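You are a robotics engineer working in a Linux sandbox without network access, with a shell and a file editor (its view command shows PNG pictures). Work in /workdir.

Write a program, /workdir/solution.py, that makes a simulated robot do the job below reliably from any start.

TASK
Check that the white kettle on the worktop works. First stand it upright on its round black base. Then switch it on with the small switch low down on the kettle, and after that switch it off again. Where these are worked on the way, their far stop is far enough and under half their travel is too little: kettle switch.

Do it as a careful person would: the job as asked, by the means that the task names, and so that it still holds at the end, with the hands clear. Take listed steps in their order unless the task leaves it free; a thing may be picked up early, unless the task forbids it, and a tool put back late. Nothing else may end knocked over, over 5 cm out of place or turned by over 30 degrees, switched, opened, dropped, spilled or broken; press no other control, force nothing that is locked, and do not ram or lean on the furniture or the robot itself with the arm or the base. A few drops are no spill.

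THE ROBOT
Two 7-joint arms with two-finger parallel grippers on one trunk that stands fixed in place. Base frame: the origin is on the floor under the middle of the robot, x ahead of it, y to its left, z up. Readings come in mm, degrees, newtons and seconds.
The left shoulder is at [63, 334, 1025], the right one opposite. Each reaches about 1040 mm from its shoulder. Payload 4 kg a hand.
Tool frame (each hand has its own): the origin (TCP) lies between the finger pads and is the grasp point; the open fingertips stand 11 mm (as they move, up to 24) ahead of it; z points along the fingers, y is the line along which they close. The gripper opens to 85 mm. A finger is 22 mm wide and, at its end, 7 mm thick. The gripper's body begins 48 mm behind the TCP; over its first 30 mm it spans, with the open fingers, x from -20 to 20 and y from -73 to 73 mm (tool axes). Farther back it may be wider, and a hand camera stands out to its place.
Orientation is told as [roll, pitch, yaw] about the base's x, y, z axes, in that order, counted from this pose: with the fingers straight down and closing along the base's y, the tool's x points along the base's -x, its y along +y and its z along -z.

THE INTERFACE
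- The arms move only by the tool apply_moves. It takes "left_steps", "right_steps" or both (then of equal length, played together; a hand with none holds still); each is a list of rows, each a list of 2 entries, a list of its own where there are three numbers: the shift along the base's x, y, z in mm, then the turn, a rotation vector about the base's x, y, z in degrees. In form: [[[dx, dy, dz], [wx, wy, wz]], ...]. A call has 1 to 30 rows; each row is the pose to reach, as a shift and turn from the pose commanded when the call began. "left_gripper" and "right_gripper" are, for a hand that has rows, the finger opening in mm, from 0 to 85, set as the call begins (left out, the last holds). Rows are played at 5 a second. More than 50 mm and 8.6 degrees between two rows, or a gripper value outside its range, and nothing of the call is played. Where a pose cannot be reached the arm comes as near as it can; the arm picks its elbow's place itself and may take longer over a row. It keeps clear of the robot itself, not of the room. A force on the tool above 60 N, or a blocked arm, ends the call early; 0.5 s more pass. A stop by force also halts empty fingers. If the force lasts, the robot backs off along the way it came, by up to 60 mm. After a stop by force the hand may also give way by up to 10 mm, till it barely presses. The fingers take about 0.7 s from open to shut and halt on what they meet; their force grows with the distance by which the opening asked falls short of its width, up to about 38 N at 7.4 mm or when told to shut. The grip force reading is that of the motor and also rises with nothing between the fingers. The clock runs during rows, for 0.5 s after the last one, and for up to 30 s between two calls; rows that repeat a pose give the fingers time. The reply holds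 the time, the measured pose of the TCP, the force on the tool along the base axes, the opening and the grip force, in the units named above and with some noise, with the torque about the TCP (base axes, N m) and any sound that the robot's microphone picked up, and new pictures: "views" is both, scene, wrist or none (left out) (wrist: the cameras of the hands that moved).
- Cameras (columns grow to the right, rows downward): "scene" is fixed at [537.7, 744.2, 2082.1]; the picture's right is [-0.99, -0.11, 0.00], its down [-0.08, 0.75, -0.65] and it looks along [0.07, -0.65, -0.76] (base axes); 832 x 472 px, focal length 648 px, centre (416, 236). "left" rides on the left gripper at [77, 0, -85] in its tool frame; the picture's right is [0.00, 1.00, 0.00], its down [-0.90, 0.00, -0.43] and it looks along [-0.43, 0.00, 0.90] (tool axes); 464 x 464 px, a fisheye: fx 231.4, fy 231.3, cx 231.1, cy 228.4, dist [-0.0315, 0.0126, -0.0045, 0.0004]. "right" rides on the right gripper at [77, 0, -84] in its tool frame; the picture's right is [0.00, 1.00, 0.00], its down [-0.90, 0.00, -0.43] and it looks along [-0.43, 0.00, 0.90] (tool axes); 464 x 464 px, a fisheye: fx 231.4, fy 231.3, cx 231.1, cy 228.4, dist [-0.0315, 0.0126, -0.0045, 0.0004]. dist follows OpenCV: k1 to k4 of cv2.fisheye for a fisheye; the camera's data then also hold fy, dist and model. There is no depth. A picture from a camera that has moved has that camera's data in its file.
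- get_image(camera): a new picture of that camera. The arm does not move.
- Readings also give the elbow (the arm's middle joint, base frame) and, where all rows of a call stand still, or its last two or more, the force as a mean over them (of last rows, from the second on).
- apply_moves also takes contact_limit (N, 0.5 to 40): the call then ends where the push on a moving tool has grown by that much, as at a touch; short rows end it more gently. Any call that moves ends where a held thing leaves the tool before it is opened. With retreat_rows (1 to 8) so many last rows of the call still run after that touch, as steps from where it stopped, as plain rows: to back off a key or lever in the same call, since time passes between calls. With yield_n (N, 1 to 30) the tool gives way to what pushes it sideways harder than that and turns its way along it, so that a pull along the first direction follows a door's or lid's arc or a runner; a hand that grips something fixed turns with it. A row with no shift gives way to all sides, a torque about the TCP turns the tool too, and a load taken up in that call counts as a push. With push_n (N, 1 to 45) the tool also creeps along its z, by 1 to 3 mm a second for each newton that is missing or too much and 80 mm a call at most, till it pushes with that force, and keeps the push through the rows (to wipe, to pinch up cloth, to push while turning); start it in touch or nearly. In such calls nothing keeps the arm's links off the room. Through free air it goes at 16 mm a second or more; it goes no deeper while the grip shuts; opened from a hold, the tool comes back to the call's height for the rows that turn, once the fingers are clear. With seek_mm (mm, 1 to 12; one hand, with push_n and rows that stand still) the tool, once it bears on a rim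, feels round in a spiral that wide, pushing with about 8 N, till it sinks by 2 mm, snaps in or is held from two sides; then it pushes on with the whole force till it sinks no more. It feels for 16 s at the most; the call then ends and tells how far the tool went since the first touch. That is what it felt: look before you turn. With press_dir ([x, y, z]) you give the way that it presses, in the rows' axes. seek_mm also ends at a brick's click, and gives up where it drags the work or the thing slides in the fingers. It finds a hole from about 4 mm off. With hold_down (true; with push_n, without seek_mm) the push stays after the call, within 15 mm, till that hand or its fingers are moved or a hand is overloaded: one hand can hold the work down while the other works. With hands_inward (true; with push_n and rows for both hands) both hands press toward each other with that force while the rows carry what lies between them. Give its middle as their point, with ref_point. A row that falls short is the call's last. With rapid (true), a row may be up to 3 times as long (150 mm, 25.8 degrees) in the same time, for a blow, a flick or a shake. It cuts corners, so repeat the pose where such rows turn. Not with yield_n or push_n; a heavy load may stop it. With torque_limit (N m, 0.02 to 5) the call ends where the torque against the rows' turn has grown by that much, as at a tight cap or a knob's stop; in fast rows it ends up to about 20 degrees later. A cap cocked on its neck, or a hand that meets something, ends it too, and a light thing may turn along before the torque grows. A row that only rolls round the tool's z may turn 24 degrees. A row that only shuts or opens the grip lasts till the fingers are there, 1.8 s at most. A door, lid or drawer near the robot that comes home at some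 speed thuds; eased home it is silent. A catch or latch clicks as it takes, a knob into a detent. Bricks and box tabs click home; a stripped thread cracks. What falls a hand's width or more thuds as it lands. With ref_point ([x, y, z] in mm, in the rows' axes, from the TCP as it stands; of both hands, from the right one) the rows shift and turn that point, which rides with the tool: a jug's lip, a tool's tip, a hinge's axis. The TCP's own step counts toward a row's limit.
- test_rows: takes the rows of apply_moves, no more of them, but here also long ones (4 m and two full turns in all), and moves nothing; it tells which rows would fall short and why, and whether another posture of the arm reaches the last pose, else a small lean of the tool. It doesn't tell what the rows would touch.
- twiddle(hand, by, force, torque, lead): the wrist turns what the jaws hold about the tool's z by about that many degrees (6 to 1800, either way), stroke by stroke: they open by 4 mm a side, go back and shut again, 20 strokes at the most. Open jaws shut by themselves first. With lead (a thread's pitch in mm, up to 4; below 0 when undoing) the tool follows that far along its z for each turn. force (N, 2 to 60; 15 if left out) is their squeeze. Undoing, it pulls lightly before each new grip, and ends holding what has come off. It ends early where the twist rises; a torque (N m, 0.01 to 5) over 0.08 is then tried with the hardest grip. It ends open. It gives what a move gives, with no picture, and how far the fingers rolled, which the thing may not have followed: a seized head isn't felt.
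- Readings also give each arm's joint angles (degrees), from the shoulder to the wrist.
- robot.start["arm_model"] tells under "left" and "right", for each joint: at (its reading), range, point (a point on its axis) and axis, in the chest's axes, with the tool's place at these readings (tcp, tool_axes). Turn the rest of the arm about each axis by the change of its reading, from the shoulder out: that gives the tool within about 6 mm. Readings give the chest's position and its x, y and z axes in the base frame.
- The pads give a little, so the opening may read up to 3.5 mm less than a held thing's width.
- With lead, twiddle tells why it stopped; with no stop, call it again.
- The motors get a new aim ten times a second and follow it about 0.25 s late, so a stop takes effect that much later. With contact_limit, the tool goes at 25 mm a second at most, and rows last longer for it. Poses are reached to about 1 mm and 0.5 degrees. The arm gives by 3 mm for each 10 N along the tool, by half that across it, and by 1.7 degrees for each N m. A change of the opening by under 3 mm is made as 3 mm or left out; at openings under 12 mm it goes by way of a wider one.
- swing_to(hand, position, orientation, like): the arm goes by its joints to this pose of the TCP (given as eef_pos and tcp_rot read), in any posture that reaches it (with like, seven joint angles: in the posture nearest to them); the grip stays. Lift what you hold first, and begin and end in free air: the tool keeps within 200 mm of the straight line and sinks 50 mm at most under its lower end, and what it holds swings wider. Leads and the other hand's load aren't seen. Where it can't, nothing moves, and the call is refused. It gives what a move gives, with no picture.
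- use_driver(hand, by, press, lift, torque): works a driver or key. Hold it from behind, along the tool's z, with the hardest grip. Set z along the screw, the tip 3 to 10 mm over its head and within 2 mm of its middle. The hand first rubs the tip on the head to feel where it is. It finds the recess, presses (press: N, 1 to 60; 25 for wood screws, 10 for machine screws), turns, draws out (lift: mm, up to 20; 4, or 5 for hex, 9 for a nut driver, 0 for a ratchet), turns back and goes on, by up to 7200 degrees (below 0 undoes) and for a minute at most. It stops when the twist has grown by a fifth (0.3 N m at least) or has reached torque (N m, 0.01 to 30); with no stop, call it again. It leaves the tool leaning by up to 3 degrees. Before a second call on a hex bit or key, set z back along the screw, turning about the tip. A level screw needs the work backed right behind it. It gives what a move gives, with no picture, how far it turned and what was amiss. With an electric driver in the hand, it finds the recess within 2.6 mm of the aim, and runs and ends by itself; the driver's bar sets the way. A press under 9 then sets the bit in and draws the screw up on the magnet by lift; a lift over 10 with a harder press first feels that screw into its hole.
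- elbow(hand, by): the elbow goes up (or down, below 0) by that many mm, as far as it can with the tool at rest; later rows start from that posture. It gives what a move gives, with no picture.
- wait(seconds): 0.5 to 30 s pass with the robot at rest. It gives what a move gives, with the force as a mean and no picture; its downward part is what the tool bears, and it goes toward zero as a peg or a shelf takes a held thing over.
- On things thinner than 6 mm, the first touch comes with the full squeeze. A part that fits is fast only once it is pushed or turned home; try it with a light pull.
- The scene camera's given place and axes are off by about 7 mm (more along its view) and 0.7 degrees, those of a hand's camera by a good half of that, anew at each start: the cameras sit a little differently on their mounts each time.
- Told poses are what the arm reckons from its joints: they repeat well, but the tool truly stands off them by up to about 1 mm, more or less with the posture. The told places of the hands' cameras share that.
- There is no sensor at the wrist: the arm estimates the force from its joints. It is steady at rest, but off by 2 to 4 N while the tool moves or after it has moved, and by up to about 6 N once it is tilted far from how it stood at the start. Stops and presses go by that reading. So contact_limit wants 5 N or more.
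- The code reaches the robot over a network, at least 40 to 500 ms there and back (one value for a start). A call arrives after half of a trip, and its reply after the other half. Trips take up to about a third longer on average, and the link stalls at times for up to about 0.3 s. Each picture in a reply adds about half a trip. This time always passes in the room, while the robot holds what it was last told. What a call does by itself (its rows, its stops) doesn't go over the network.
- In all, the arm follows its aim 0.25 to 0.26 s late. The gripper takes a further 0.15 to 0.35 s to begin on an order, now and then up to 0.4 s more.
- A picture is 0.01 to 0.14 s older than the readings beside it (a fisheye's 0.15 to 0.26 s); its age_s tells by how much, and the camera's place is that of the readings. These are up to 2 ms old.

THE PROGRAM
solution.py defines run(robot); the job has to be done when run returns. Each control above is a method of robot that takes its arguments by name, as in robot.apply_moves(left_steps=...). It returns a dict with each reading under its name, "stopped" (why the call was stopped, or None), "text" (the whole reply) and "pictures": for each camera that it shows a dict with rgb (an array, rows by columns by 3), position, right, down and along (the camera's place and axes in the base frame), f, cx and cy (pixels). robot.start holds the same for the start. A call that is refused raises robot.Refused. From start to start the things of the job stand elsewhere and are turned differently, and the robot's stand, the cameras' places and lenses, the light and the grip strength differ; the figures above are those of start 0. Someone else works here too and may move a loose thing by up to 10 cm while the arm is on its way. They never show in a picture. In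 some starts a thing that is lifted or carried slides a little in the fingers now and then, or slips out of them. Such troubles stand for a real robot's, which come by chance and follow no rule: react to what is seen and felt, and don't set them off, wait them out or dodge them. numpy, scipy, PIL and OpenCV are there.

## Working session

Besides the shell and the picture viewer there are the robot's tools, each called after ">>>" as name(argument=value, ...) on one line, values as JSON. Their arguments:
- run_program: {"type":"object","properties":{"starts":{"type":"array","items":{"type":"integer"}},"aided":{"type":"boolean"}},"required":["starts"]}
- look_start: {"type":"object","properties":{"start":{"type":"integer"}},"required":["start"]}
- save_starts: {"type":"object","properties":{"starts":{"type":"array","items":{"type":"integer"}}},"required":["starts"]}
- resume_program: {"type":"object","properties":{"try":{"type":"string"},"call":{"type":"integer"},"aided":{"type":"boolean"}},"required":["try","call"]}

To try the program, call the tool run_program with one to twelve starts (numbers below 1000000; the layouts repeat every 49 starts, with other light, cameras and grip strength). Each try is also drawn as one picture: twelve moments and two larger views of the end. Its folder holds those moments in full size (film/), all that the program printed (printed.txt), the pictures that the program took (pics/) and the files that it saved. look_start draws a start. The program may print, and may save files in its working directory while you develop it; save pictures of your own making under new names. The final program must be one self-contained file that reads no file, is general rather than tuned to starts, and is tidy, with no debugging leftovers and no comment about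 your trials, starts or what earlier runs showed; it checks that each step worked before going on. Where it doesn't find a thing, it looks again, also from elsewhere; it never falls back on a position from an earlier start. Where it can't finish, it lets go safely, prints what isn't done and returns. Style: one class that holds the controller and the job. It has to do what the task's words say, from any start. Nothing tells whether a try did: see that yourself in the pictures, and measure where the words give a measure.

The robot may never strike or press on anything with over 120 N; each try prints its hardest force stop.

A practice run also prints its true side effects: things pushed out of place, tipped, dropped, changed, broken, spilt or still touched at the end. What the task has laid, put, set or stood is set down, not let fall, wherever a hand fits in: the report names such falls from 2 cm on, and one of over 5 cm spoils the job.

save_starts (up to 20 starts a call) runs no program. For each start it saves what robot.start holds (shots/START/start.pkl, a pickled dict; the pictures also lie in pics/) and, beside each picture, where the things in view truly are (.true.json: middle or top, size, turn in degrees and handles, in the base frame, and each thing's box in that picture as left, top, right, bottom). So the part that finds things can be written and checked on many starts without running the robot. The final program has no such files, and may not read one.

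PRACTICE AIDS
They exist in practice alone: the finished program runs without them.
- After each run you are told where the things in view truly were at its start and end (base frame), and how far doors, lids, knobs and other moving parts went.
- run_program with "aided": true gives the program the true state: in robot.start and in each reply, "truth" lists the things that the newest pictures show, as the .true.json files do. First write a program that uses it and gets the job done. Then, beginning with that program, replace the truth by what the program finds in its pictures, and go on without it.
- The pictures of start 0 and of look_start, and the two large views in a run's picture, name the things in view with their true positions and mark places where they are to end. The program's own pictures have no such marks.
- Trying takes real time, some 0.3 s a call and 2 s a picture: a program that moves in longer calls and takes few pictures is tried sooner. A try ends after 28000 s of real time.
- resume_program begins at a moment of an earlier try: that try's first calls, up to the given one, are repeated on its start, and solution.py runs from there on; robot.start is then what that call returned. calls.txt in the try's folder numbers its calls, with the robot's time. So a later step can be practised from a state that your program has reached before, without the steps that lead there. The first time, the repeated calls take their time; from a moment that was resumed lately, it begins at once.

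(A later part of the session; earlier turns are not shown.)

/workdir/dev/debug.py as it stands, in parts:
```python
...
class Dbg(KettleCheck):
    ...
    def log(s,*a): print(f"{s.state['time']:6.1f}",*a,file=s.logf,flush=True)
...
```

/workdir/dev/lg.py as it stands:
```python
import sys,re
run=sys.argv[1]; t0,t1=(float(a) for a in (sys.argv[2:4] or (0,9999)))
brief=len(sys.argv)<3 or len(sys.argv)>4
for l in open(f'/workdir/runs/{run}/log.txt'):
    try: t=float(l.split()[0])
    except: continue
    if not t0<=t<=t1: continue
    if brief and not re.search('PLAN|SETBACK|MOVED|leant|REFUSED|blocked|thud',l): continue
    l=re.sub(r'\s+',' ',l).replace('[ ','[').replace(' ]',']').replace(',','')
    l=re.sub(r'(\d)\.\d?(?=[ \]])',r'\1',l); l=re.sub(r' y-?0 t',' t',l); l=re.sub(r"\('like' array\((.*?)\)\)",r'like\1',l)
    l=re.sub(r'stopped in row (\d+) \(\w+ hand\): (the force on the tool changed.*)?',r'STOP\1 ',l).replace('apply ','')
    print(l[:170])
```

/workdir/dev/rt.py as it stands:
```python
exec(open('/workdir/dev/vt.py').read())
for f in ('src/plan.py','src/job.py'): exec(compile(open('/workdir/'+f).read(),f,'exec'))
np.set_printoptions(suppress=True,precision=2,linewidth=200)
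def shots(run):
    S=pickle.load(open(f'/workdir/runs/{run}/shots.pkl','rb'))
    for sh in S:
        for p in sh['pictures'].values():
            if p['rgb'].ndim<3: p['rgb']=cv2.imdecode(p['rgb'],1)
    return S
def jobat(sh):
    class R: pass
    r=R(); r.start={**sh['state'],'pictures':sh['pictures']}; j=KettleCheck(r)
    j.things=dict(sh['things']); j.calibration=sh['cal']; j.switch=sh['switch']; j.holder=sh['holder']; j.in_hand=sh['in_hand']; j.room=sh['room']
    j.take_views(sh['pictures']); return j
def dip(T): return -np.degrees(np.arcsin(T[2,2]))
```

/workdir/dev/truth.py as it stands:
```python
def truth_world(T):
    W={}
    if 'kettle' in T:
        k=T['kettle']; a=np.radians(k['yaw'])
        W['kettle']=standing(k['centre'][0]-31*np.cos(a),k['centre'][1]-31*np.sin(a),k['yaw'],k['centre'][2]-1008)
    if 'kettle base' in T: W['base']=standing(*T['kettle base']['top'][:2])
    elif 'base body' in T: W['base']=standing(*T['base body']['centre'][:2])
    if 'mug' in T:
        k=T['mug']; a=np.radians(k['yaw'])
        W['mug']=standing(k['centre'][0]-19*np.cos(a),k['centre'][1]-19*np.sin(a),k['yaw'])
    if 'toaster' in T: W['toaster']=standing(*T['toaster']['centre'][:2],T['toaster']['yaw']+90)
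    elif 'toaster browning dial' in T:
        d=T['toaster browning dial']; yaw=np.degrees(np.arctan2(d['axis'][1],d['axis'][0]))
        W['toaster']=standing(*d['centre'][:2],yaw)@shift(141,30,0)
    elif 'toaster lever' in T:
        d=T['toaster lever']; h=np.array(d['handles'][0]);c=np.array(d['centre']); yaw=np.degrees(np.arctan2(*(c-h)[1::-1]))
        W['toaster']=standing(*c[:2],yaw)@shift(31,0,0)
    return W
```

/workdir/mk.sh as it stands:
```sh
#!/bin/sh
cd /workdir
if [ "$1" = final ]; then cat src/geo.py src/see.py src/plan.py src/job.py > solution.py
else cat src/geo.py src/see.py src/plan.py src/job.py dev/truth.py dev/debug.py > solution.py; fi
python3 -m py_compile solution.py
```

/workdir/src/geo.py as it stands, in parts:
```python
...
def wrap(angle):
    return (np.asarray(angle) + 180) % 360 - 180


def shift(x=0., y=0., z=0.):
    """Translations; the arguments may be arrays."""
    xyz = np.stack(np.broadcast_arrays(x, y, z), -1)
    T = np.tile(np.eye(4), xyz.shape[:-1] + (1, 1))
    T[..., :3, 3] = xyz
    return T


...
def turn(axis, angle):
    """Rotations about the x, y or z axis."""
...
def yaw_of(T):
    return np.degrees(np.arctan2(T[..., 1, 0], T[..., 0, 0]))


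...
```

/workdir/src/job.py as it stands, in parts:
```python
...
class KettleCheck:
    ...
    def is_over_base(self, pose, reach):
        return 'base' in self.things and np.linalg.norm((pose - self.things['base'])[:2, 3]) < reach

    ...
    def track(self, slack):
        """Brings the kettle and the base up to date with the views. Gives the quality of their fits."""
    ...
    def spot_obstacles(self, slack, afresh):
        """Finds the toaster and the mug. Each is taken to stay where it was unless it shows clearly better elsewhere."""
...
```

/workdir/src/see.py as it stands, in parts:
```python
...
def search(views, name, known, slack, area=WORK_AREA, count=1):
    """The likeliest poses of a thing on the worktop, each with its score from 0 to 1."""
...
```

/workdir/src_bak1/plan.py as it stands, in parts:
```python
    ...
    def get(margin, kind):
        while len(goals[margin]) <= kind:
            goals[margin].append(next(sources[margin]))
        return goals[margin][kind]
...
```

>>> run_program(starts=[154,194,177,166,168,182,147,148,149,150], aided=true)

```text
start 154: the program ran to its end; ended at 502 s after 255 calls; force stops 0; side effects: none; picture: runs/034_start154/film.png
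truly, at the start (base frame, mm): kettle middle [538.0, -276.0, 1008.0], turned -75.0 degrees; kettle base top [904.0, 51.0, 916.0], turned 80.0 degrees; kettle switch middle [451.0, -324.0, 932.0], turned to -0.0 degrees (shut 0.0, open 14.0); kettle lid middle [532.0, -248.0, 1109.0], turned to -0.0 degrees (shut 0.0, open 82.0); mug middle [595.0, 142.0, 957.0], turned 158.0 degrees
truly, at the end (base frame, mm): kettle middle [878.0, 54.0, 1031.0], turned 174.0 degrees; kettle switch middle [864.0, 153.0, 955.0], turned to 0.0 degrees (shut 0.0, open 14.0); kettle lid middle [906.0, 51.0, 1132.0], turned to -0.0 degrees (shut 0.0, open 82.0); mug middle [595.0, 142.0, 957.0], turned 158.0 degrees; toaster cancel button middle [671.0, -321.0, 948.0], slid to -0.0 (shut 0.0, open 2.0); toaster lever middle [776.0, -355.0, 1036.0], slid to -0.0 (shut 0.0, open 76.0); toaster browning dial middle [665.0, -381.0, 948.0], turned to 100.0 degrees (shut 0.0, open 250.0); kettle base middle [904.0, 51.0, 921.0], turned -10.0 degrees; tap spout middle [955.0, 616.0, 1182.0], turned to 0.0 degrees (shut 0.0, open 60.0)
truly, parts that move: kettle switch turns from 0 (shut) to 14 (open) degrees: -0 at the start, -0 to 13.9 on the way, 0 at the end; kettle lid turns from 0 (shut) to 82 (open) degrees: -0 at the start, -0 to -0 on the way, -0 at the end; toaster lever slides from 0 (shut) to 76 (open) mm: -0 at the start, -0 to -0 on the way, -0 at the end; toaster browning dial turns from 0 (shut) to 250 (open) degrees: 100 at the start, 100 to 100 on the way, 100 at the end; top pantry unit drawer slides from 0 (shut) to 475 (open) mm: 0 at the start, 0 to 0 on the way, 0 at the end; toaster cancel button slides from 0 (shut) to 2 (open) mm: -0 at the start, -0 to -0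 on the way, -0 at the end; tap lever turns from 0 (shut) to 40 (open) degrees: -0 at the start, -0 to -0 on the way, -0 at the end; tap spout turns from 0 (shut) to 60 (open) degrees: 0 at the start, 0 to 0 on the way, 0 at the end
Setback: the kettle did not go on
Setback: the kettle did not go on
Setback: the kettle did not go on
Setback: the kettle did not go on
Setback: the kettle did not go on
Setback: the kettle did not go on
Not done: switch it on, switch it off

start 194: the program ran to its end; ended at 241 s after 135 calls; force stops 0; side effects: none; picture: runs/034_start194/film.png
truly, at the start (base frame, mm): kettle middle [619.0, 38.0, 1008.0], turned -79.0 degrees; kettle base top [793.0, 311.0, 927.0], turned 97.0 degrees; kettle switch middle [528.0, -3.0, 932.0], turned to -0.0 degrees (shut 0.0, open 14.0); kettle lid middle [614.0, 66.0, 1109.0], turned to -0.0 degrees (shut 0.0, open 82.0); mug middle [611.0, 269.0, 957.0], turned 163.0 degrees
truly, at the end (base frame, mm): kettle middle [764.0, 311.0, 1024.0], turned 172.0 degrees; kettle switch middle [754.0, 410.0, 948.0], turned to 0.0 degrees (shut 0.0, open 14.0); kettle lid middle [792.0, 307.0, 1125.0], turned to -0.0 degrees (shut 0.0, open 82.0); mug middle [611.0, 269.0, 957.0], turned 163.0 degrees; kettle base middle [793.0, 311.0, 921.0], turned -172.0 degrees; tap spout middle [921.0, 777.0, 1182.0], turned to 0.0 degrees (shut 0.0, open 60.0); toaster browning dial middle [733.0, -244.0, 948.0], turned to 100.0 degrees (shut 0.0, open 250.0)
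truly, parts that move: kettle switch turns from 0 (shut) to 14 (open) degrees: -0 at the start, -0 to 14 on the way, 0 at the end; kettle lid turns from 0 (shut) to 82 (open) degrees: -0 at the start, -0 to -0 on the way, -0 at the end; toaster browning dial turns from 0 (shut) to 250 (open) degrees: 100 at the start, 100 to 100 on the way, 100 at the end; toaster lever slides from 0 (shut) to 76 (open) mm: -0 at the start, -0 to -0 on the way, -0 at the end; toaster cancel button slides from 0 (shut) to 2 (open) mm: -0 at the start, -0 to -0 on the way, -0 at the end; top pantry unit drawer slides from 0 (shut) to 475 (open) mm: 0 at the start, 0 to 0 on the way, 0 at the end; tap spout turns from 0 (shut) to 60 (open) degrees: 0 at the start, 0 to 0 on the way, 0 at the end; tap lever turns from 0 (shut) to 40 (open) degrees: -0 at the start, -0 to -0 on the way, -0 at the end
The kettle stands on its base and has been switched on and off.

start 177: the program ran to its end; ended at 262 s after 147 calls; force stops 0; side effects: none; picture: runs/034_start177/film.png
truly, at the start (base frame, mm): kettle middle [831.0, -4.0, 1008.0], turned 4.0 degrees; kettle base top [928.0, 336.0, 927.0], turned 134.0 degrees; kettle switch middle [862.0, -99.0, 932.0], turned to -0.0 degrees (shut 0.0, open 14.0); mug middle [658.0, 254.0, 957.0], turned 163.0 degrees
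truly, at the end (base frame, mm): kettle middle [897.0, 323.0, 1024.0], turned -164.0 degrees; kettle switch middle [848.0, 409.0, 948.0], turned to 0.0 degrees (shut 0.0, open 14.0); kettle lid middle [925.0, 330.0, 1125.0], turned to -0.0 degrees (shut 0.0, open 82.0); mug middle [658.0, 254.0, 957.0], turned 163.0 degrees; tap spout middle [976.0, 757.0, 1182.0], turned to 0.0 degrees (shut 0.0, open 60.0); kettle base middle [928.0, 336.0, 921.0], turned -136.0 degrees
truly, parts that move: kettle switch turns from 0 (shut) to 14 (open) degrees: -0 at the start, -0 to 14 on the way, 0 at the end; kettle lid turns from 0 (shut) to 82 (open) degrees: -0 at the start, -0 to -0 on the way, -0 at the end; toaster lever slides from 0 (shut) to 76 (open) mm: -0 at the start, -0 to -0 on the way, -0 at the end; top pantry unit drawer slides from 0 (shut) to 475 (open) mm: 0 at the start, 0 to 0 on the way, 0 at the end; toaster browning dial turns from 0 (shut) to 250 (open) degrees: 100 at the start, 100 to 100 on the way, 100 at the end; toaster cancel button slides from 0 (shut) to 2 (open) mm: -0 at the start, -0 to -0 on the way, -0 at the end; second pantry unit drawer slides from 0 (shut) to 475 (open) mm: 0 at the start, 0 to 0 on the way, 0 at the end; tap spout turns from 0 (shut) to 60 (open) degrees: 0 at the start, 0 to 0 on the way, 0 at the end
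The kettle stands on its base and has been switched on and off.

start 166: the program ran to its end; ended at 145 s after 90 calls; force stops 0; side effects: none; picture: runs/034_start166/film.png
truly, at the start (base frame, mm): kettle middle [735.0, 97.0, 1008.0], turned 144.0 degrees; kettle base top [804.0, 244.0, 927.0], turned -47.0 degrees; kettle switch middle [773.0, 189.0, 932.0], turned to -0.0 degrees (shut 0.0, open 14.0); mug middle [550.0, 300.0, 957.0], turned 167.0 degrees; toaster browning dial middle [703.0, -205.0, 948.0], turned to 100.0 degrees (shut 0.0, open 250.0); kettle lid middle [758.0, 80.0, 1109.0], turned to -0.0 degrees (shut 0.0, open 82.0)
truly, at the end (base frame, mm): kettle middle [770.0, 237.0, 1026.0], turned -177.0 degrees; kettle switch middle [744.0, 335.0, 954.0], turned to 0.0 degrees (shut 0.0, open 14.0); kettle lid middle [794.0, 233.0, 1128.0], turned to -0.0 degrees (shut 0.0, open 82.0); mug middle [550.0, 300.0, 957.0], turned 167.0 degrees; kettle base middle [806.0, 245.0, 921.0], turned 42.0 degrees; toaster browning dial middle [703.0, -205.0, 948.0], turned to 100.0 degrees (shut 0.0, open 250.0); toaster lever middle [808.0, -162.0, 1036.0], slid to -0.0 (shut 0.0, open 76.0)
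truly, parts that move: kettle switch turns from 0 (shut) to 14 (open) degrees: -0 at the start, -0 to 14 on the way, 0 at the end; toaster browning dial turns from 0 (shut) to 250 (open) degrees: 100 at the start, 100 to 100 on the way, 100 at the end; kettle lid turns from 0 (shut) to 82 (open) degrees: -0 at the start, -0 to -0 on the way, -0 at the end; toaster lever slides from 0 (shut) to 76 (open) mm: -0 at the start, -0 to -0 on the way, -0 at the end; top pantry unit drawer slides from 0 (shut) to 475 (open) mm: 0 at the start, 0 to 0 on the way, 0 at the end; second pantry unit drawer slides from 0 (shut) to 475 (open) mm: 0 at the start, 0 to 0 on the way, 0 at the end; toaster cancel button slides from 0 (shut) to 2 (open) mm: -0 at the start, -0 to -0 on the way, -0 at the end; tap lever turns from 0 (shut) to 40 (open) degrees: -0 at the start, -0 to -0 on the way, -0 at the end
The kettle stands on its base and has been switched on and off.

start 168: the program ran to its end; ended at 293 s after 156 calls; force stops 0; side effects: none; picture: runs/034_start168/film.png
truly, at the start (base frame, mm): kettle middle [730.0, -139.0, 1008.0], turned 2.0 degrees; kettle base top [898.0, 51.0, 927.0], turned -49.0 degrees; kettle switch middle [757.0, -235.0, 932.0], turned to -0.0 degrees (shut 0.0, open 14.0); kettle lid middle [702.0, -139.0, 1109.0], turned to -0.0 degrees (shut 0.0, open 82.0); mug middle [657.0, 152.0, 957.0], turned 156.0 degrees
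truly, at the end (base frame, mm): kettle middle [865.0, 52.0, 1027.0], turned 179.0 degrees; kettle switch middle [845.0, 152.0, 954.0], turned to 0.0 degrees (shut 0.0, open 14.0); kettle lid middle [889.0, 47.0, 1128.0], turned to -0.0 degrees (shut 0.0, open 82.0); mug middle [657.0, 152.0, 957.0], turned 156.0 degrees; kettle base middle [902.0, 51.0, 921.0], turned 40.0 degrees; toaster browning dial middle [715.0, -372.0, 948.0], turned to 100.0 degrees (shut 0.0, open 250.0); toaster lever middle [826.0, -350.0, 1036.0], slid to -0.0 (shut 0.0, open 76.0); kettle base cord middle [1003.0, 3.0, 957.0]
truly, parts that move: kettle switch turns from 0 (shut) to 14 (open) degrees: -0 at the start, -0 to 14 on the way, 0 at the end; kettle lid turns from 0 (shut) to 82 (open) degrees: -0 at the start, -0 to -0 on the way, -0 at the end; toaster cancel button slides from 0 (shut) to 2 (open) mm: -0 at the start, -0 to -0 on the way, -0 at the end; toaster browning dial turns from 0 (shut) to 250 (open) degrees: 100 at the start, 100 to 100 on the way, 100 at the end; toaster lever slides from 0 (shut) to 76 (open) mm: -0 at the start, -0 to -0 on the way, -0 at the end; top pantry unit drawer slides from 0 (shut) to 475 (open) mm: 0 at the start, 0 to 0 on the way, 0 at the end; tap spout turns from 0 (shut) to 60 (open) degrees: 0 at the start, 0 to 0 on the way, 0 at the end
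Setback: the kettle has slid in the fingers
The kettle stands on its base and has been switched on and off.

start 182: the program ran to its end; ended at 261 s after 139 calls; force stops 0; side effects: none; picture: runs/034_start182/film.png
truly, at the start (base frame, mm): kettle middle [586.0, -96.0, 1008.0], turned 13.0 degrees; kettle base top [918.0, 132.0, 927.0], turned -24.0 degrees; kettle switch middle [630.0, -185.0, 932.0], turned to -0.0 degrees (shut 0.0, open 14.0); kettle lid middle [558.0, -101.0, 1109.0], turned to -0.0 degrees (shut 0.0, open 82.0); mug middle [618.0, 194.0, 957.0], turned 162.0 degrees
truly, at the end (base frame, mm): kettle middle [884.0, 129.0, 1027.0], turned 179.0 degrees; kettle switch middle [863.0, 229.0, 956.0], turned to 0.0 degrees (shut 0.0, open 14.0); kettle lid middle [909.0, 123.0, 1129.0], turned to -0.0 degrees (shut 0.0, open 82.0); mug middle [618.0, 194.0, 957.0], turned 162.0 degrees; kettle base middle [918.0, 132.0, 921.0], turned 66.0 degrees; kettle base cord middle [992.0, 93.0, 955.0]; toaster browning dial middle [732.0, -321.0, 948.0], turned to 100.0 degrees (shut 0.0, open 250.0); toaster lever middle [840.0, -286.0, 1036.0], slid to -0.0 (shut 0.0, open 76.0)
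truly, parts that move: kettle switch turns from 0 (shut) to 14 (open) degrees: -0 at the start, -0 to 14 on the way, 0 at the end; kettle lid turns from 0 (shut) to 82 (open) degrees: -0 at the start, -0 to -0 on the way, -0 at the end; toaster browning dial turns from 0 (shut) to 250 (open) degrees: 100 at the start, 100 to 100 on the way, 100 at the end; toaster lever slides from 0 (shut) to 76 (open) mm: -0 at the start, -0 to -0 on the way, -0 at the end; top pantry unit drawer slides from 0 (shut) to 475 (open) mm: 0 at the start, 0 to 0 on the way, 0 at the end; toaster cancel button slides from 0 (shut) to 2 (open) mm: -0 at the start, -0 to -0 on the way, -0 at the end; tap spout turns from 0 (shut) to 60 (open) degrees: 0 at the start, 0 to 0 on the way, 0 at the end; tap lever turns from 0 (shut) to 40 (open) degrees: -0 at the start, -0 to -0 on the way, -0 at the end
The kettle stands on its base and has been switched on and off.

start 147: the program ran to its end; ended at 284 s after 145 calls; force stops 0; side effects: none; picture: runs/034_start147/film.png
truly, at the start (base frame, mm): kettle middle [560.0, -219.0, 1008.0], turned -79.0 degrees; kettle base top [965.0, 116.0, 927.0], turned 54.0 degrees; kettle switch middle [470.0, -261.0, 932.0], turned to -0.0 degrees (shut 0.0, open 14.0); kettle lid middle [555.0, -191.0, 1109.0], turned to -0.0 degrees (shut 0.0, open 82.0); mug middle [633.0, 105.0, 957.0], turned 155.0 degrees; toaster browning dial middle [678.0, -421.0, 948.0], turned to 100.0 degrees (shut 0.0, open 250.0)
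truly, at the end (base frame, mm): kettle middle [931.0, 112.0, 1027.0], turned -166.0 degrees; kettle switch middle [885.0, 196.0, 947.0], turned to 0.0 degrees (shut 0.0, open 14.0); kettle lid middle [957.0, 123.0, 1128.0], turned to -0.0 degrees (shut 0.0, open 82.0); mug middle [633.0, 105.0, 957.0], turned 155.0 degrees; tap spout middle [1015.0, 561.0, 1182.0], turned to 0.0 degrees (shut 0.0, open 60.0); kettle base middle [965.0, 116.0, 921.0], turned 144.0 degrees; toaster browning dial middle [678.0, -421.0, 948.0], turned to 100.0 degrees (shut 0.0, open 250.0); toaster lever middle [790.0, -401.0, 1036.0], slid to -0.0 (shut 0.0, open 76.0)
truly, parts that move: kettle switch turns from 0 (shut) to 14 (open) degrees: -0 at the start, -0 to 14 on the way, 0 at the end; kettle lid turns from 0 (shut) to 82 (open) degrees: -0 at the start, -0 to -0 on the way, -0 at the end; toaster browning dial turns from 0 (shut) to 250 (open) degrees: 100 at the start, 100 to 100 on the way, 100 at the end; toaster lever slides from 0 (shut) to 76 (open) mm: -0 at the start, -0 to -0 on the way, -0 at the end; top pantry unit drawer slides from 0 (shut) to 475 (open) mm: 0 at the start, 0 to 0 on the way, 0 at the end; toaster cancel button slides from 0 (shut) to 2 (open) mm: -0 at the start, -0 to -0 on the way, -0 at the end; tap spout turns from 0 (shut) to 60 (open) degrees: 0 at the start, 0 to 0 on the way, 0 at the end; tap lever turns from 0 (shut) to 40 (open) degrees: -0 at the start, -0 to -0 on the way, -0 at the end
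The kettle stands on its base and has been switched on and off.

start 148: the program ran to its end; ended at 320 s after 152 calls; force stops 0; side effects: none; picture: runs/034_start148/film.png
truly, at the start (base frame, mm): kettle middle [628.0, -68.0, 1008.0], turned 2.0 degrees; kettle base top [881.0, 202.0, 927.0], turned 125.0 degrees; kettle switch middle [656.0, -163.0, 932.0], turned to -0.0 degrees (shut 0.0, open 14.0); kettle lid middle [600.0, -68.0, 1109.0], turned to -0.0 degrees (shut 0.0, open 82.0); mug middle [573.0, 220.0, 957.0], turned 164.0 degrees; toaster cancel button middle [699.0, -232.0, 948.0], slid to -0.0 (shut 0.0, open 2.0)
truly, at the end (base frame, mm): kettle middle [850.0, 192.0, 1024.0], turned -162.0 degrees; kettle switch middle [798.0, 277.0, 948.0], turned to 0.0 degrees (shut 0.0, open 14.0); kettle lid middle [877.0, 200.0, 1125.0], turned to -0.0 degrees (shut 0.0, open 82.0); mug middle [573.0, 220.0, 957.0], turned 164.0 degrees; toaster browning dial middle [699.0, -293.0, 948.0], turned to 100.0 degrees (shut 0.0, open 250.0); toaster cancel button middle [699.0, -232.0, 948.0], slid to -0.0 (shut 0.0, open 2.0); kettle base middle [881.0, 202.0, 921.0], turned -145.0 degrees; toaster lever middle [807.0, -255.0, 1036.0], slid to -0.0 (shut 0.0, open 76.0)
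truly, parts that move: kettle switch turns from 0 (shut) to 14 (open) degrees: -0 at the start, -0 to 14 on the way, 0 at the end; kettle lid turns from 0 (shut) to 82 (open) degrees: -0 at the start, -0 to -0 on the way, -0 at the end; toaster cancel button slides from 0 (shut) to 2 (open) mm: -0 at the start, -0 to -0 on the way, -0 at the end; toaster browning dial turns from 0 (shut) to 250 (open) degrees: 100 at the start, 100 to 100 on the way, 100 at the end; toaster lever slides from 0 (shut) to 76 (open) mm: -0 at the start, -0 to -0 on the way, -0 at the end; top pantry unit drawer slides from 0 (shut) to 475 (open) mm: 0 at the start, 0 to 0 on the way, 0 at the end; tap lever turns from 0 (shut) to 40 (open) degrees: -0 at the start, -0 to -0 on the way, -0 at the end
The kettle stands on its base and has been switched on and off.

start 149: the program ran to its end; ended at 235 s after 141 calls; force stops 0; side effects: none; picture: runs/034_start149/film.png
truly, at the start (base frame, mm): kettle middle [782.0, 24.0, 1008.0], turned 44.0 degrees; kettle base top [788.0, 312.0, 927.0], turned -169.0 degrees; kettle switch middle [866.0, -30.0, 932.0], turned to -0.0 degrees (shut 0.0, open 14.0); mug middle [588.0, 258.0, 957.0], turned 165.0 degrees; kettle lid middle [761.0, 5.0, 1109.0], turned to -0.0 degrees (shut 0.0, open 82.0)
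truly, at the end (base frame, mm): kettle middle [758.0, 314.0, 1024.0], turned 173.0 degrees; kettle switch middle [745.0, 412.0, 948.0], turned to 0.0 degrees (shut 0.0, open 14.0); kettle lid middle [786.0, 310.0, 1125.0], turned to -0.0 degrees (shut 0.0, open 82.0); mug middle [588.0, 258.0, 957.0], turned 165.0 degrees; tap spout middle [882.0, 776.0, 1182.0], turned to 0.0 degrees (shut 0.0, open 60.0); kettle base middle [788.0, 312.0, 921.0], turned -79.0 degrees; toaster browning dial middle [726.0, -251.0, 948.0], turned to 100.0 degrees (shut 0.0, open 250.0); toaster lever middle [833.0, -211.0, 1036.0], slid to -0.0 (shut 0.0, open 76.0)
truly, parts that move: kettle switch turns from 0 (shut) to 14 (open) degrees: -0 at the start, -0 to 14 on the way, 0 at the end; kettle lid turns from 0 (shut) to 82 (open) degrees: -0 at the start, -0 to -0 on the way, -0 at the end; toaster browning dial turns from 0 (shut) to 250 (open) degrees: 100 at the start, 100 to 100 on the way, 100 at the end; toaster lever slides from 0 (shut) to 76 (open) mm: -0 at the start, -0 to -0 on the way, -0 at the end; toaster cancel button slides from 0 (shut) to 2 (open) mm: -0 at the start, -0 to -0 on the way, -0 at the end; top pantry unit drawer slides from 0 (shut) to 475 (open) mm: 0 at the start, 0 to 0 on the way, 0 at the end; second pantry unit drawer slides from 0 (shut) to 475 (open) mm: 0 at the start, 0 to 0 on the way, 0 at the end; tap spout turns from 0 (shut) to 60 (open) degrees: 0 at the start, 0 to 0 on the way, 0 at the end
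The kettle stands on its base and has been switched on and off.

start 150: the program ran to its end; ended at 233 s after 158 calls; force stops 0; side effects: none; picture: runs/034_start150/film.png
truly, at the start (base frame, mm): kettle middle [513.0, -231.0, 1008.0], turned -79.0 degrees; kettle base top [948.0, 93.0, 927.0], turned 100.0 degrees; kettle switch middle [423.0, -274.0, 932.0], turned to -0.0 degrees (shut 0.0, open 14.0); kettle lid middle [508.0, -204.0, 1109.0], turned to -0.0 degrees (shut 0.0, open 82.0); mug middle [590.0, 94.0, 957.0], turned 154.0 degrees; toaster browning dial middle [628.0, -433.0, 948.0], turned to 100.0 degrees (shut 0.0, open 250.0); toaster lever middle [740.0, -414.0, 1036.0], slid to -0.0 (shut 0.0, open 76.0)
truly, at the end (base frame, mm): kettle middle [918.0, 89.0, 1024.0], turned -169.0 degrees; kettle switch middle [877.0, 179.0, 948.0], turned to 0.0 degrees (shut 0.0, open 14.0); kettle lid middle [946.0, 93.0, 1125.0], turned to -0.0 degrees (shut 0.0, open 82.0); tap spout middle [978.0, 545.0, 1182.0], turned to 0.0 degrees (shut 0.0, open 60.0); toaster lever middle [740.0, -414.0, 1036.0], slid to -0.0 (shut 0.0, open 76.0); toaster browning dial middle [628.0, -433.0, 948.0], turned to 100.0 degrees (shut 0.0, open 250.0); mug middle [590.0, 94.0, 957.0], turned 154.0 degrees; kettle base middle [948.0, 93.0, 921.0], turned -170.0 degrees; toaster middle [770.0, -417.0, 1005.0], turned -96.0 degrees
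truly, parts that move: kettle switch turns from 0 (shut) to 14 (open) degrees: -0 at the start, -0 to 14 on the way, 0 at the end; kettle lid turns from 0 (shut) to 82 (open) degrees: -0 at the start, -0 to -0 on the way, -0 at the end; toaster browning dial turns from 0 (shut) to 250 (open) degrees: 100 at the start, 100 to 100 on the way, 100 at the end; toaster lever slides from 0 (shut) to 76 (open) mm: -0 at the start, -0 to -0 on the way, -0 at the end; top pantry unit drawer slides from 0 (shut) to 475 (open) mm: 0 at the start, 0 to 0 on the way, 0 at the end; toaster cancel button slides from 0 (shut) to 2 (open) mm: -0 at the start, -0 to -0 on the way, -0 at the end; tap spout turns from 0 (shut) to 60 (open) degrees: 0 at the start, 0 to 0 on the way, 0 at the end; tap lever turns from 0 (shut) to 40 (open) degrees: -0 at the start, -0 to -0 on the way, -0 at the end
The kettle stands on its base and has been switched on and off.
```

```bash
cd /workdir && python3 dev/sum.py 034; for s in 147 166 168 182; do grep LOOK runs/034_start$s/log.txt | tail -1; done; cat dev/t9.py; ls runs/034_start182 runs/034_start182/film
```

```text
147(0) 13 r turn -100 | 62 l carry | 210 l switch  off2 z5 t2.8 DONE
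148(1) 11 r turn -102 | 63 r turn -70 | 122 l carry | 243 l switch ref2 off1 z0 t0.0 DONE
149(2) 12 l turn 78 | 54 l turn 50 | 98 l carry | 172 l switch  off2 z1 t0.2 DONE
150(3) 11 r turn -130 | 56 l carry | 176 l switch  off3 z1 t0.3 DONE
154(7) 10 r turn -120 | 58 l carry | 171 l switch | 208 !the kettle did not go on | 231 l switch | 264 !the kettle did not go on | 286 l switch | 320 !the kettle did not go on | 342 l switch | 375 !the kettle did not go on | 398 l switch | 430 !the kettle did not go on | 453 l switch | 486 !the kettle did not go on  off5 z7 t0.2 Not done: switch it on, switch it off
166(19) 14 l carry | 83 l switch  off3 z5 t3.3 DONE
168(21) 16 r turn 130 | 62 l carry | 101 !the kettle has slid in the fingers | 134 l carry | 224 l switch  off5 z4 t3.2 DONE
177(30) 13 l turn 70 | 57 l turn 84 | 102 l carry | 194 l switch  off4 z0 t0.2 DONE
182(35) 11 r turn 108 | 61 l carry | 180 l switch  off2 z4 t3.7 DONE
194(47) 12 r turn -90 | 62 l carry | 174 l switch  off6 z-0 t0.2 DONE
 281.7 LOOK23 k q0.88 [963.7 116.9 930.8] y-165 t2.8 err[ 2.6 -2.6  1.8  0.5] ; b q0.83 [965.5 117.8 911. ] y0 t0.2 err[0.5 1.8 1.  0. ] tt3 0.1s
 144.6 LOOK15 k q0.94 [806.  242.5 931.2] y-177 t3.3 err[ 5.1  3.9  3.2 -0.3] ; b q0.89 [807.9 244.5 910.8] y-0 t0.9 err[3.9 0.5 0.8 0. ] tt3 0.1s
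 292.3 LOOK25 k q0.90 [901.3  55.4 930. ] y179 t3.2 err[5.3 4.  1.  0.1] ; b q0.86 [903.3  50.8 909.7] y0 t0.1 err[ 5.3 -0.2 -0.3  0. ] tt3 0.1s
 259.6 LOOK22 k q0.91 [920.  134.6 930.3] y180 t3.7 err[5.  6.2 1.3 0.5] ; b q0.88 [919.2 133.  909.5] y-0 t0.3 err[ 1.2  1.  -0.5  0. ] tt4 0.1s
exec(open('/workdir/dev/rt.py').read())
ims=[];lab=[]
for a in sys.argv[1:]:
    run,i=a.split(':'); S=shots(run); j=jobat(S[int(i)]); j.track({'scene':5,'left':5,'right':5})
    for v in j.views:
        P=j.things['base'][:3,3]+[0,0,50]; c=v['pose'][:3,3]; z=unit(P-c); x=unit(np.cross(z,UP)); y=np.cross(z,x)
        g=np.linspace(-170,170,300); pts=P+g[None,:,None]*x+g[:,None,None]*y
        u=pixels(v,local(v['pose'],pts)).astype(np.float32); im=cv2.remap(np.ascontiguousarray(v['lens']['rgb'][...,::-1]),u,None,cv2.INTER_CUBIC)
        ims.append((255*(im/255.)**.55).astype(np.uint8)); lab.append(f"{a[9:]} {v['camera']}")
mont(ims,6,1,'/workdir/out/a.png',lab)
runs/034_start182:
calls.txt
film
film.png
log.txt
pics
printed.txt
shots.pkl
solution.py

runs/034_start182/film:
00_0s.png
01_23s.png
02_39s.png
03_62s.png
04_84s.png
05_103s.png
06_132s.png
07_153s.png
08_180s.png
09_209s.png
10_241s.png
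11_261s.png
```

```bash
cd /workdir && cat dev/rt.py; python3 dev/t9.py 034_start182:1 034_start182:22 034_start147:1 034_start147:23 034_start166:1 034_start168:1
```

```text
exec(open('/workdir/dev/vt.py').read())
for f in ('src/plan.py','src/job.py'): exec(compile(open('/workdir/'+f).read(),f,'exec'))
np.set_printoptions(suppress=True,precision=2,linewidth=200)
def shots(run):
    S=pickle.load(open(f'/workdir/runs/{run}/shots.pkl','rb'))
    for sh in S:
        for p in sh['pictures'].values():
            if p['rgb'].ndim<3: p['rgb']=cv2.imdecode(p['rgb'],1)
    return S
def jobat(sh):
    class R: pass
    r=R(); r.start={**sh['state'],'pictures':sh['pictures']}; j=KettleCheck(r)
    j.things=dict(sh['things']); j.calibration=sh['cal']; j.switch=sh['switch']; j.holder=sh['holder']; j.in_hand=sh['in_hand']; j.room=sh['room']
    j.take_views(sh['pictures']); return j
def dip(T): return -np.degrees(np.arcsin(T[2,2]))
```

View /workdir/out/a.png

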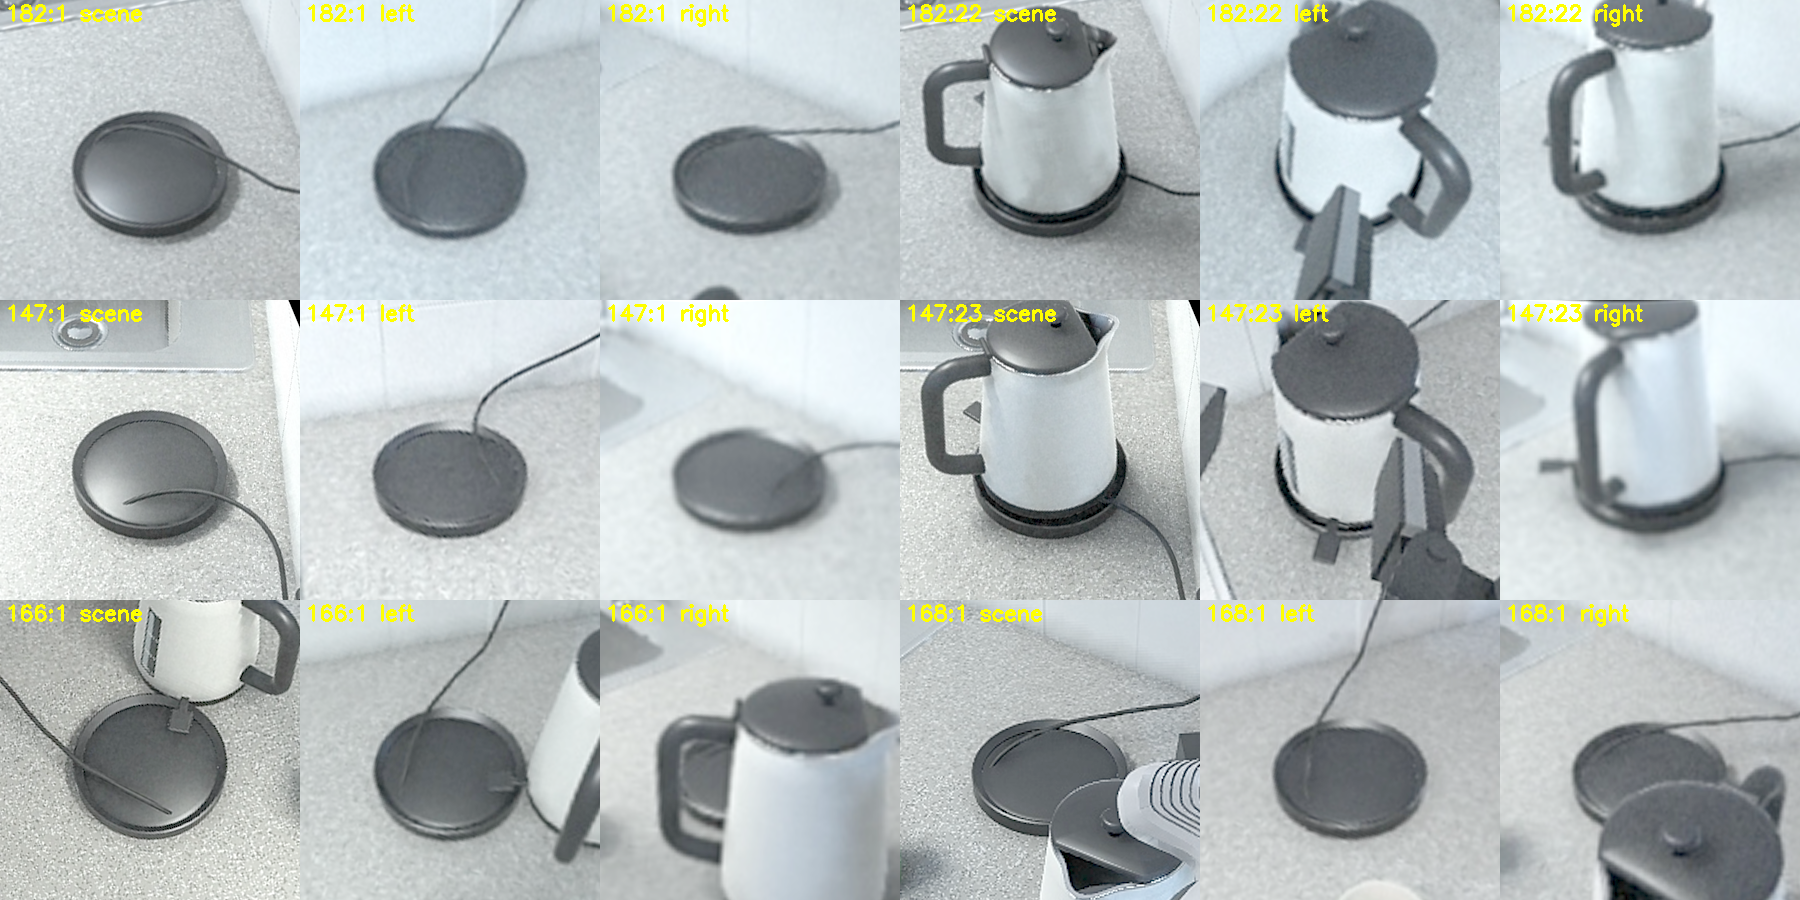

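```bash
cd /workdir && python3 dev/lg.py 034_start168 84 125; python3 dev/lg.py 034_start154 192 209
```

```text
 94 l 9 [616 -36 1068] F [-4 1 -0] g 50 q [52 54 60 115 35 -100 -51] s45 
 94 LOOK7 k q0.88 [684 -149 910] y121 t0 err[1 -1 0 0] ; b q0.80 [897 49 910] t0 err[-0 -1 0 0] tt0 0.1s 
 98 l 3 [639 -76 1068] F [-4 1 0] g 50 q [54 55 58 109 32 -92 -53] s45 
 100 l 3 [639 -76 1068] F [-4 1 0] g 23 q [55 55 58 109 32 -91 -53] s44 
 101 l 2 [641 -76 1085] F [-3 1 -13] g 23 q [56 52 60 108 36 -88 -56] s44 t31 
 101 LOOK8 k q0.71 [684 -145 911] y120 t0 err[0 -2 1 -1] ; b q0.52 [881 40 914] t0 err[-16 -10 4 0] tt0 2.8s 
 101 SETBACK RuntimeError: the kettle has slid in the fingers 
 106 l 8 [641 -75 1098] F [-3 1 -4] g 24 q [55 52 59 108 34 -90 -54] s43 STOP5 
 109 l 3 [641 -75 1098] F [-3 1 0] g 50 q [55 52 59 108 34 -90 -54] s43 
 111 l 4 [617 -38 1097] F [-4 0 -0] g 50 q [53 50 60 114 38 -96 -52] s43 
 111 LOOK9 k q0.85 [683 -144 911] y122 t0 err[-0 -1 1 -0] ; b q0.78 [897 49 911] t0 err[-0 -1 1 0] tt0 0.2s 
 121 l 7 [616 -37 1290] F [-3 1 0] g 50 q [63 30 73 100 56 -76 -72] s35 
 195 l 12 [843 191 996] F [0 2 3] g 49 q [-4 65 2 23 -43 78 74] s2 
 195 LOOK20 k q0.88 [908 51 932] y175 t0 err[1 1 -0 0] ; b q0.85 [905 52 909] t0 err[1 1 -0 0] tt0 0.1s 
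 195 SWITCH glow 0.01 [0.76 0.61 0.54] true 0 
 200 l 3 [856 163 960] F [1 2 1] g 49 q [-2 68 2 22 -43 75 73] s2 
 201 l 3 [856 163 961] F [0 2 1] g 26 q [-2 68 2 22 -43 75 73] s2 
 202 l 1 [856 163 958] F [1 2 2] g 26 q [-4 66 -1 28 -46 70 79] s-1 
 203 l 1 [856 163 954] F [0 3 1] g 26 q [-6 66 -4 34 -49 67 84] s-4 
 204 l 1 [856 163 952] F [1 2 1] g 26 q [-7 66 -7 37 -51 64 89] s-6 
 205 l 1 [856 163 948] F [-0 2 2] g 26 q [-9 66 -9 40 -53 63 93] s-8 heard: click 
 207 l 3 [856 163 948] F [1 2 2] g 50 q [-8 66 -9 39 -53 63 92] s-8 heard: click 
 208 l 2 [838 197 974] F [0 3 2] g 50 q [-12 62 -10 44 -53 65 94] s-9 
 208 LOOK21 k q0.78 [908 52 933] y175 t0 err[0 1 0 0] ; b q0.88 [904 51 909] t0 err[0 0 -0 0] tt0 0.1s 
 208 SWITCH glow 0.02 [0 0.16 0.12] true 0 
 208 SETBACK RuntimeError: the kettle did not go on 
```

```bash
cd /workdir && cat dev/par.sh; nproc; cat > dev/t20.py <<'E'
exec(open('/workdir/dev/rt.py').read())
import glob
runs=sorted(d.split('/')[-1] for d in glob.glob('/workdir/runs/03[34]_*'))
k,n=int(sys.argv[1]),int(sys.argv[2])
rng=np.random.default_rng(k)
for run in runs[k::n]:
    S=shots(run); bad=[]; tot=0
    for i,sh in enumerate(S):
        if i<2: continue
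        j0=jobat(sh); j0.track({'scene':5,'left':5,'right':5})
        if j0.is_over_base(j0.things['kettle'],150): break
        for name in ('kettle','base','mug'):
            if name=='kettle' and sh['holder']: continue
            if name not in sh['things']: bad.append((i,name,'none')); continue
            if rng.random()<.5 and name!='kettle': continue
            j=jobat(sh); a=rng.uniform(0,6.3); d=rng.uniform(30,100)
            j.things[name]=shift(d*np.cos(a),d*np.sin(a))@j.things[name]@turn('z',rng.uniform(-20,20)*(name!='base'))
            q=j.track({'scene':5,'left':5,'right':5})
            if name=='mug': j.spot_obstacles({'scene':5,'left':5,'right':5},False)
            e=np.linalg.norm((j.things[name]-j0.things[name])[:3,3]); ey=abs(wrap(yaw_of(j.things[name])-yaw_of(j0.things[name]))) if name=='kettle' else 0
            tot+=1
            if e>(5 if name!='mug' else 20) or ey>3: bad.append((i,name[0],'H' if sh['holder'] else '',int(d),int(e),int(ey),round(float(q.get(name,0)),2)))
    print(run,tot,bad,flush=True)
E
N=$(nproc); for k in $(seq 0 $((N-1))); do OMP_NUM_THREADS=1 OPENBLAS_NUM_THREADS=1 python3 dev/t20.py $k $N > out/t20_$k.txt 2>&1 & done; wait; cat out/t20_*.txt
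```

```text
#!/bin/sh
# run a script on even and odd layouts side by side
export OMP_NUM_THREADS=1 OPENBLAS_NUM_THREADS=1
python3 $1 $(seq 0 2 48) > /tmp/par0.txt 2>&1 &
python3 $1 $(seq 1 2 48) > /tmp/par1.txt 2>&1
wait; cat /tmp/par0.txt /tmp/par1.txt | sort -n
2
033_start159 15 []
033_start163 17 [(9, 'm', 'H', 97, 97, 0, 0.0)]
033_start169 9 [(5, 'm', 'H', 65, 21, 0, 0.0), (6, 'm', 'H', 97, 20, 0, 0.0)]
033_start175 16 []
033_start179 10 []
033_start185 18 []
034_start147 19 [(12, 'm', 'H', 95, 95, 0, 0.0)]
034_start149 23 [(3, 'm', '', 34, 34, 0, 0.0)]
034_start154 19 [(3, 'm', '', 35, 35, 0, 0.0), (11, 'm', 'H', 47, 47, 0, 0.0), (12, 'm', 'H', 85, 85, 0, 0.0)]
034_start168 26 [(7, 'm', '', 88, 88, 0, 0.0), (8, 'm', 'H', 69, 69, 0, 0.0), (9, 'm', '', 38, 38, 0, 0.0), (12, 'm', '', 47, 47, 0, 0.0), (14, 'm', 'H', 52, 52, 0, 0.0)]
034_start182 15 []
033_start160 16 [(6, 'm', '', 48, 48, 0, 0.0)]
033_start167 13 [(6, 'm', '', 39, 39, 0, 0.0)]
033_start172 13 [(8, 'm', 'H', 55, 55, 0, 0.0)]
033_start176 14 [(3, 'b', '', 32, 32, 0, 0.43), (8, 'm', 'H', 56, 56, 0, 0.0), (11, 'b', 'H', 31, 31, 0, 0.36)]
033_start180 15 [(4, 'm', '', 31, 31, 0, 0.0), (9, 'm', 'H', 34, 27, 0, 0.0)]
033_start188 20 [(7, 'm', '', 43, 43, 0, 0.0)]
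034_start148 24 [(4, 'm', '', 55, 55, 0, 0.0), (7, 'm', '', 48, 48, 0, 0.0), (15, 'm', 'H', 93, 93, 0, 0.0)]
034_start150 21 [(12, 'm', 'H', 43, 43, 0, 0.0)]
034_start166 5 []
034_start177 28 [(15, 'b', 'H', 57, 57, 0, 0.56)]
034_start194 16 [(10, 'm', 'H', 55, 55, 0, 0.0)]
```

```bash
cd /workdir && ./mk.sh final; python3 -m pyflakes solution.py 2>&1 | head; for f in geo see plan job; do awk -v f=$f 'length>120{print f":"NR": "$0}' src/$f.py; done; python3 - <<'E'
import ast,re
s=open('/workdir/solution.py').read(); t=ast.parse(s)
names=[n.name for n in ast.walk(t) if isinstance(n,ast.FunctionDef)]+[x.id for n in t.body if isinstance(n,ast.Assign) for x in ast.walk(n.targets[0]) if isinstance(x,ast.Name)]
print([n for n in names if len(re.findall(r'\b'+n+r'\b',s))<2])
E
```

```text
python3.13: No module named pyflakes
geo:192:         error = np.column_stack([(T - tool)[:, :3, 3] / WRIST_TO_TCP, np.cross(tool[:, :3, :3], T[:3, :3], axis=-2).sum(-1) / 2])
geo:193:         joints = joints + np.degrees(J @ np.linalg.solve(np.swapaxes(J, 1, 2) @ J + 1e-4 * np.eye(6), error[..., None]))[..., 0]
geo:206:         torques[..., :joints] += weight / 1000 * (lever[..., 0] * axes[..., 1] - lever[..., 1] * axes[..., 0])[..., :joints]
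geo:230:                (-8, 7, -57, 9), (8, 7, -57, 9), (-16, 14, -84, 22), (16, 14, -84, 22), (80, 8, -98, 27), (60, 25, -150, 33)]
geo:260:     return np.minimum.reduce([can_distance(p, 0, 79, 200, 0.095), can_distance(p, 0, 35, 206), can_distance(p, -13, 12, 226)])
see:70:     return [mark for side, points in sides for mark in marks(place(turn('z', bearing), points), weight / 2, bearing + 90. * side)]
see:85:                 marks(block((58, 64, 70), [0], [60]), .2, 'green') + marks(block((58, 70), (-18, 18), [60]), -.4, 'green'))
see:87:     ends = [mark for side in (1, -1) for mark in marks(block([84 * side], (-35, -21, 21, 35), [190]), .1, 90. - 90 * side)]
see:201:     profile = sample(view['gray'], spots[:, None, None] + steps[:, None, None] * normals[:, None, None] + sideways).mean(2)
see:207:     peak[:, 1:-1] = (slope[:, 1:-1] >= slope[:, :-2]) & (slope[:, 1:-1] > slope[:, 2:]) & (slope[:, 1:-1] > 0.04 * view['level'])
see:219:     along_x, along_y = np.gradient(cv2.GaussianBlur(np.log(sample(view['gray'], spots) + 0.05 * view['level']), (0, 0), 0.7))
see:238:                 facing = maps['x'] * np.float32(np.cos(kind * np.pi / 12)) + maps['y'] * np.float32(np.sin(kind * np.pi / 12))
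see:332:         names, error, clear, spread = (np.concatenate([edges[key] for edges in found]) for key in ('names', 'error', 'clear', 'spread'))
see:394:             on_paddle = box_distance(local(things['kettle'] @ switch_frame(angle), edges['points']), (40, 0, 0), (15, 13, 3)) < 0.5
see:402:     spots = block(np.arange(30, 48), np.arange(-6, 7), [2])[:, None] + np.concatenate([[(0, 0, 0)], ring(7, 0, count=8)])
plan:20:     r, dip, lean, roll, short = np.array([(r, dip, lean, roll, short) for r in (88, 96, 104) for dip in range(0, 131, 10)
plan:129:                 postures, free = postures_along(hand, np.concatenate([way[::-1], stroke[1:]]), things, 500 if roughly else 0)
plan:163:     return {'do': 'carry', 'hand': hand, 'grasp': CARRY_GRASP, 'postures': np.concatenate([way_in[::-1], postures, way_off]),
plan:192:     stops = (cells % 2 == 0).all(1) & (abs(cells[:, 1]) <= 2) & (depth > 30) & (np.linalg.norm(spots - goal, axis=1) > OFF_BASE)
plan:209:     room = np.minimum(hand_room(lifted[spot, yaw] @ CARRY_GRASP, things), kettle_room(lifted[spot, yaw], without(things, 'base')))
plan:345:     spots = np.array([(x, side * y, z) for x in (470, 390, 310, 230) for y in (290, 170, 420, 550) for z in (HIGH, HIGH + 90)])
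plan:351:     merit -= 12 * (abs(spots[:, 1]) < 200) + 0.05 * abs(joints[..., 4]) + 100 * (joint_room(joints) < 6) + 100 * (joints[..., 1] < -25)
job:82:         """Swings the elbow about the resting hand in short steps. The robot keeps it a little more upright than asked."""
job:179:         """Finds the toaster and the mug. Each is taken to stay where it was unless it shows clearly better elsewhere."""
job:183:             (pose, score), *here = (search(self.views, name, without(self.things, name, 'base'), slack, area)[0] for area in areas)
job:258:         return np.hypot(*moved[:2]) < 8 + slack and abs(moved[2] - 3) < 8 + slack and tilt_of(self.things['kettle']) < 6 + slack
job:285:         """Looks how the kettle hangs in the fingers. The wrist makes up for a small slide if the poses ahead leave room."""
['__init__']
```

```bash
cd /workdir && python3 - <<'E'
import glob,re,numpy as np
R=[]
for d in glob.glob('runs/0[23]*/log.txt'):
    for l in open(d):
        m=re.search(r'SWITCH glow (\S+) \[(.*?)\] true (\S+)',l)
        if m and m[3]!='None':
            u,_,dn=map(float,m[2].split(',')); R.append((float(m[1]),dn-u,float(m[3])))
R=np.array(R); on=R[:,2]>7
for n,m in (('on',on),('off',~on)):
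    print(n,m.sum(),'glow',np.percentile(R[m,0],[0,2,10,50,90,98,100]).round(2),'down-up',np.percentile(R[m,1],[0,2,10,50,90,98,100]).round(2))
E
```

```text
on 54 glow [0.01 0.06 0.77 0.92 1.02 1.07 1.08] down-up [-0.57 -0.49  0.44  0.56  0.64  0.7   0.71]
off 124 glow [-0.01 -0.01  0.    0.    0.01  0.02  0.02] down-up [-0.73 -0.52 -0.41 -0.3  -0.13 -0.07 -0.05]
```

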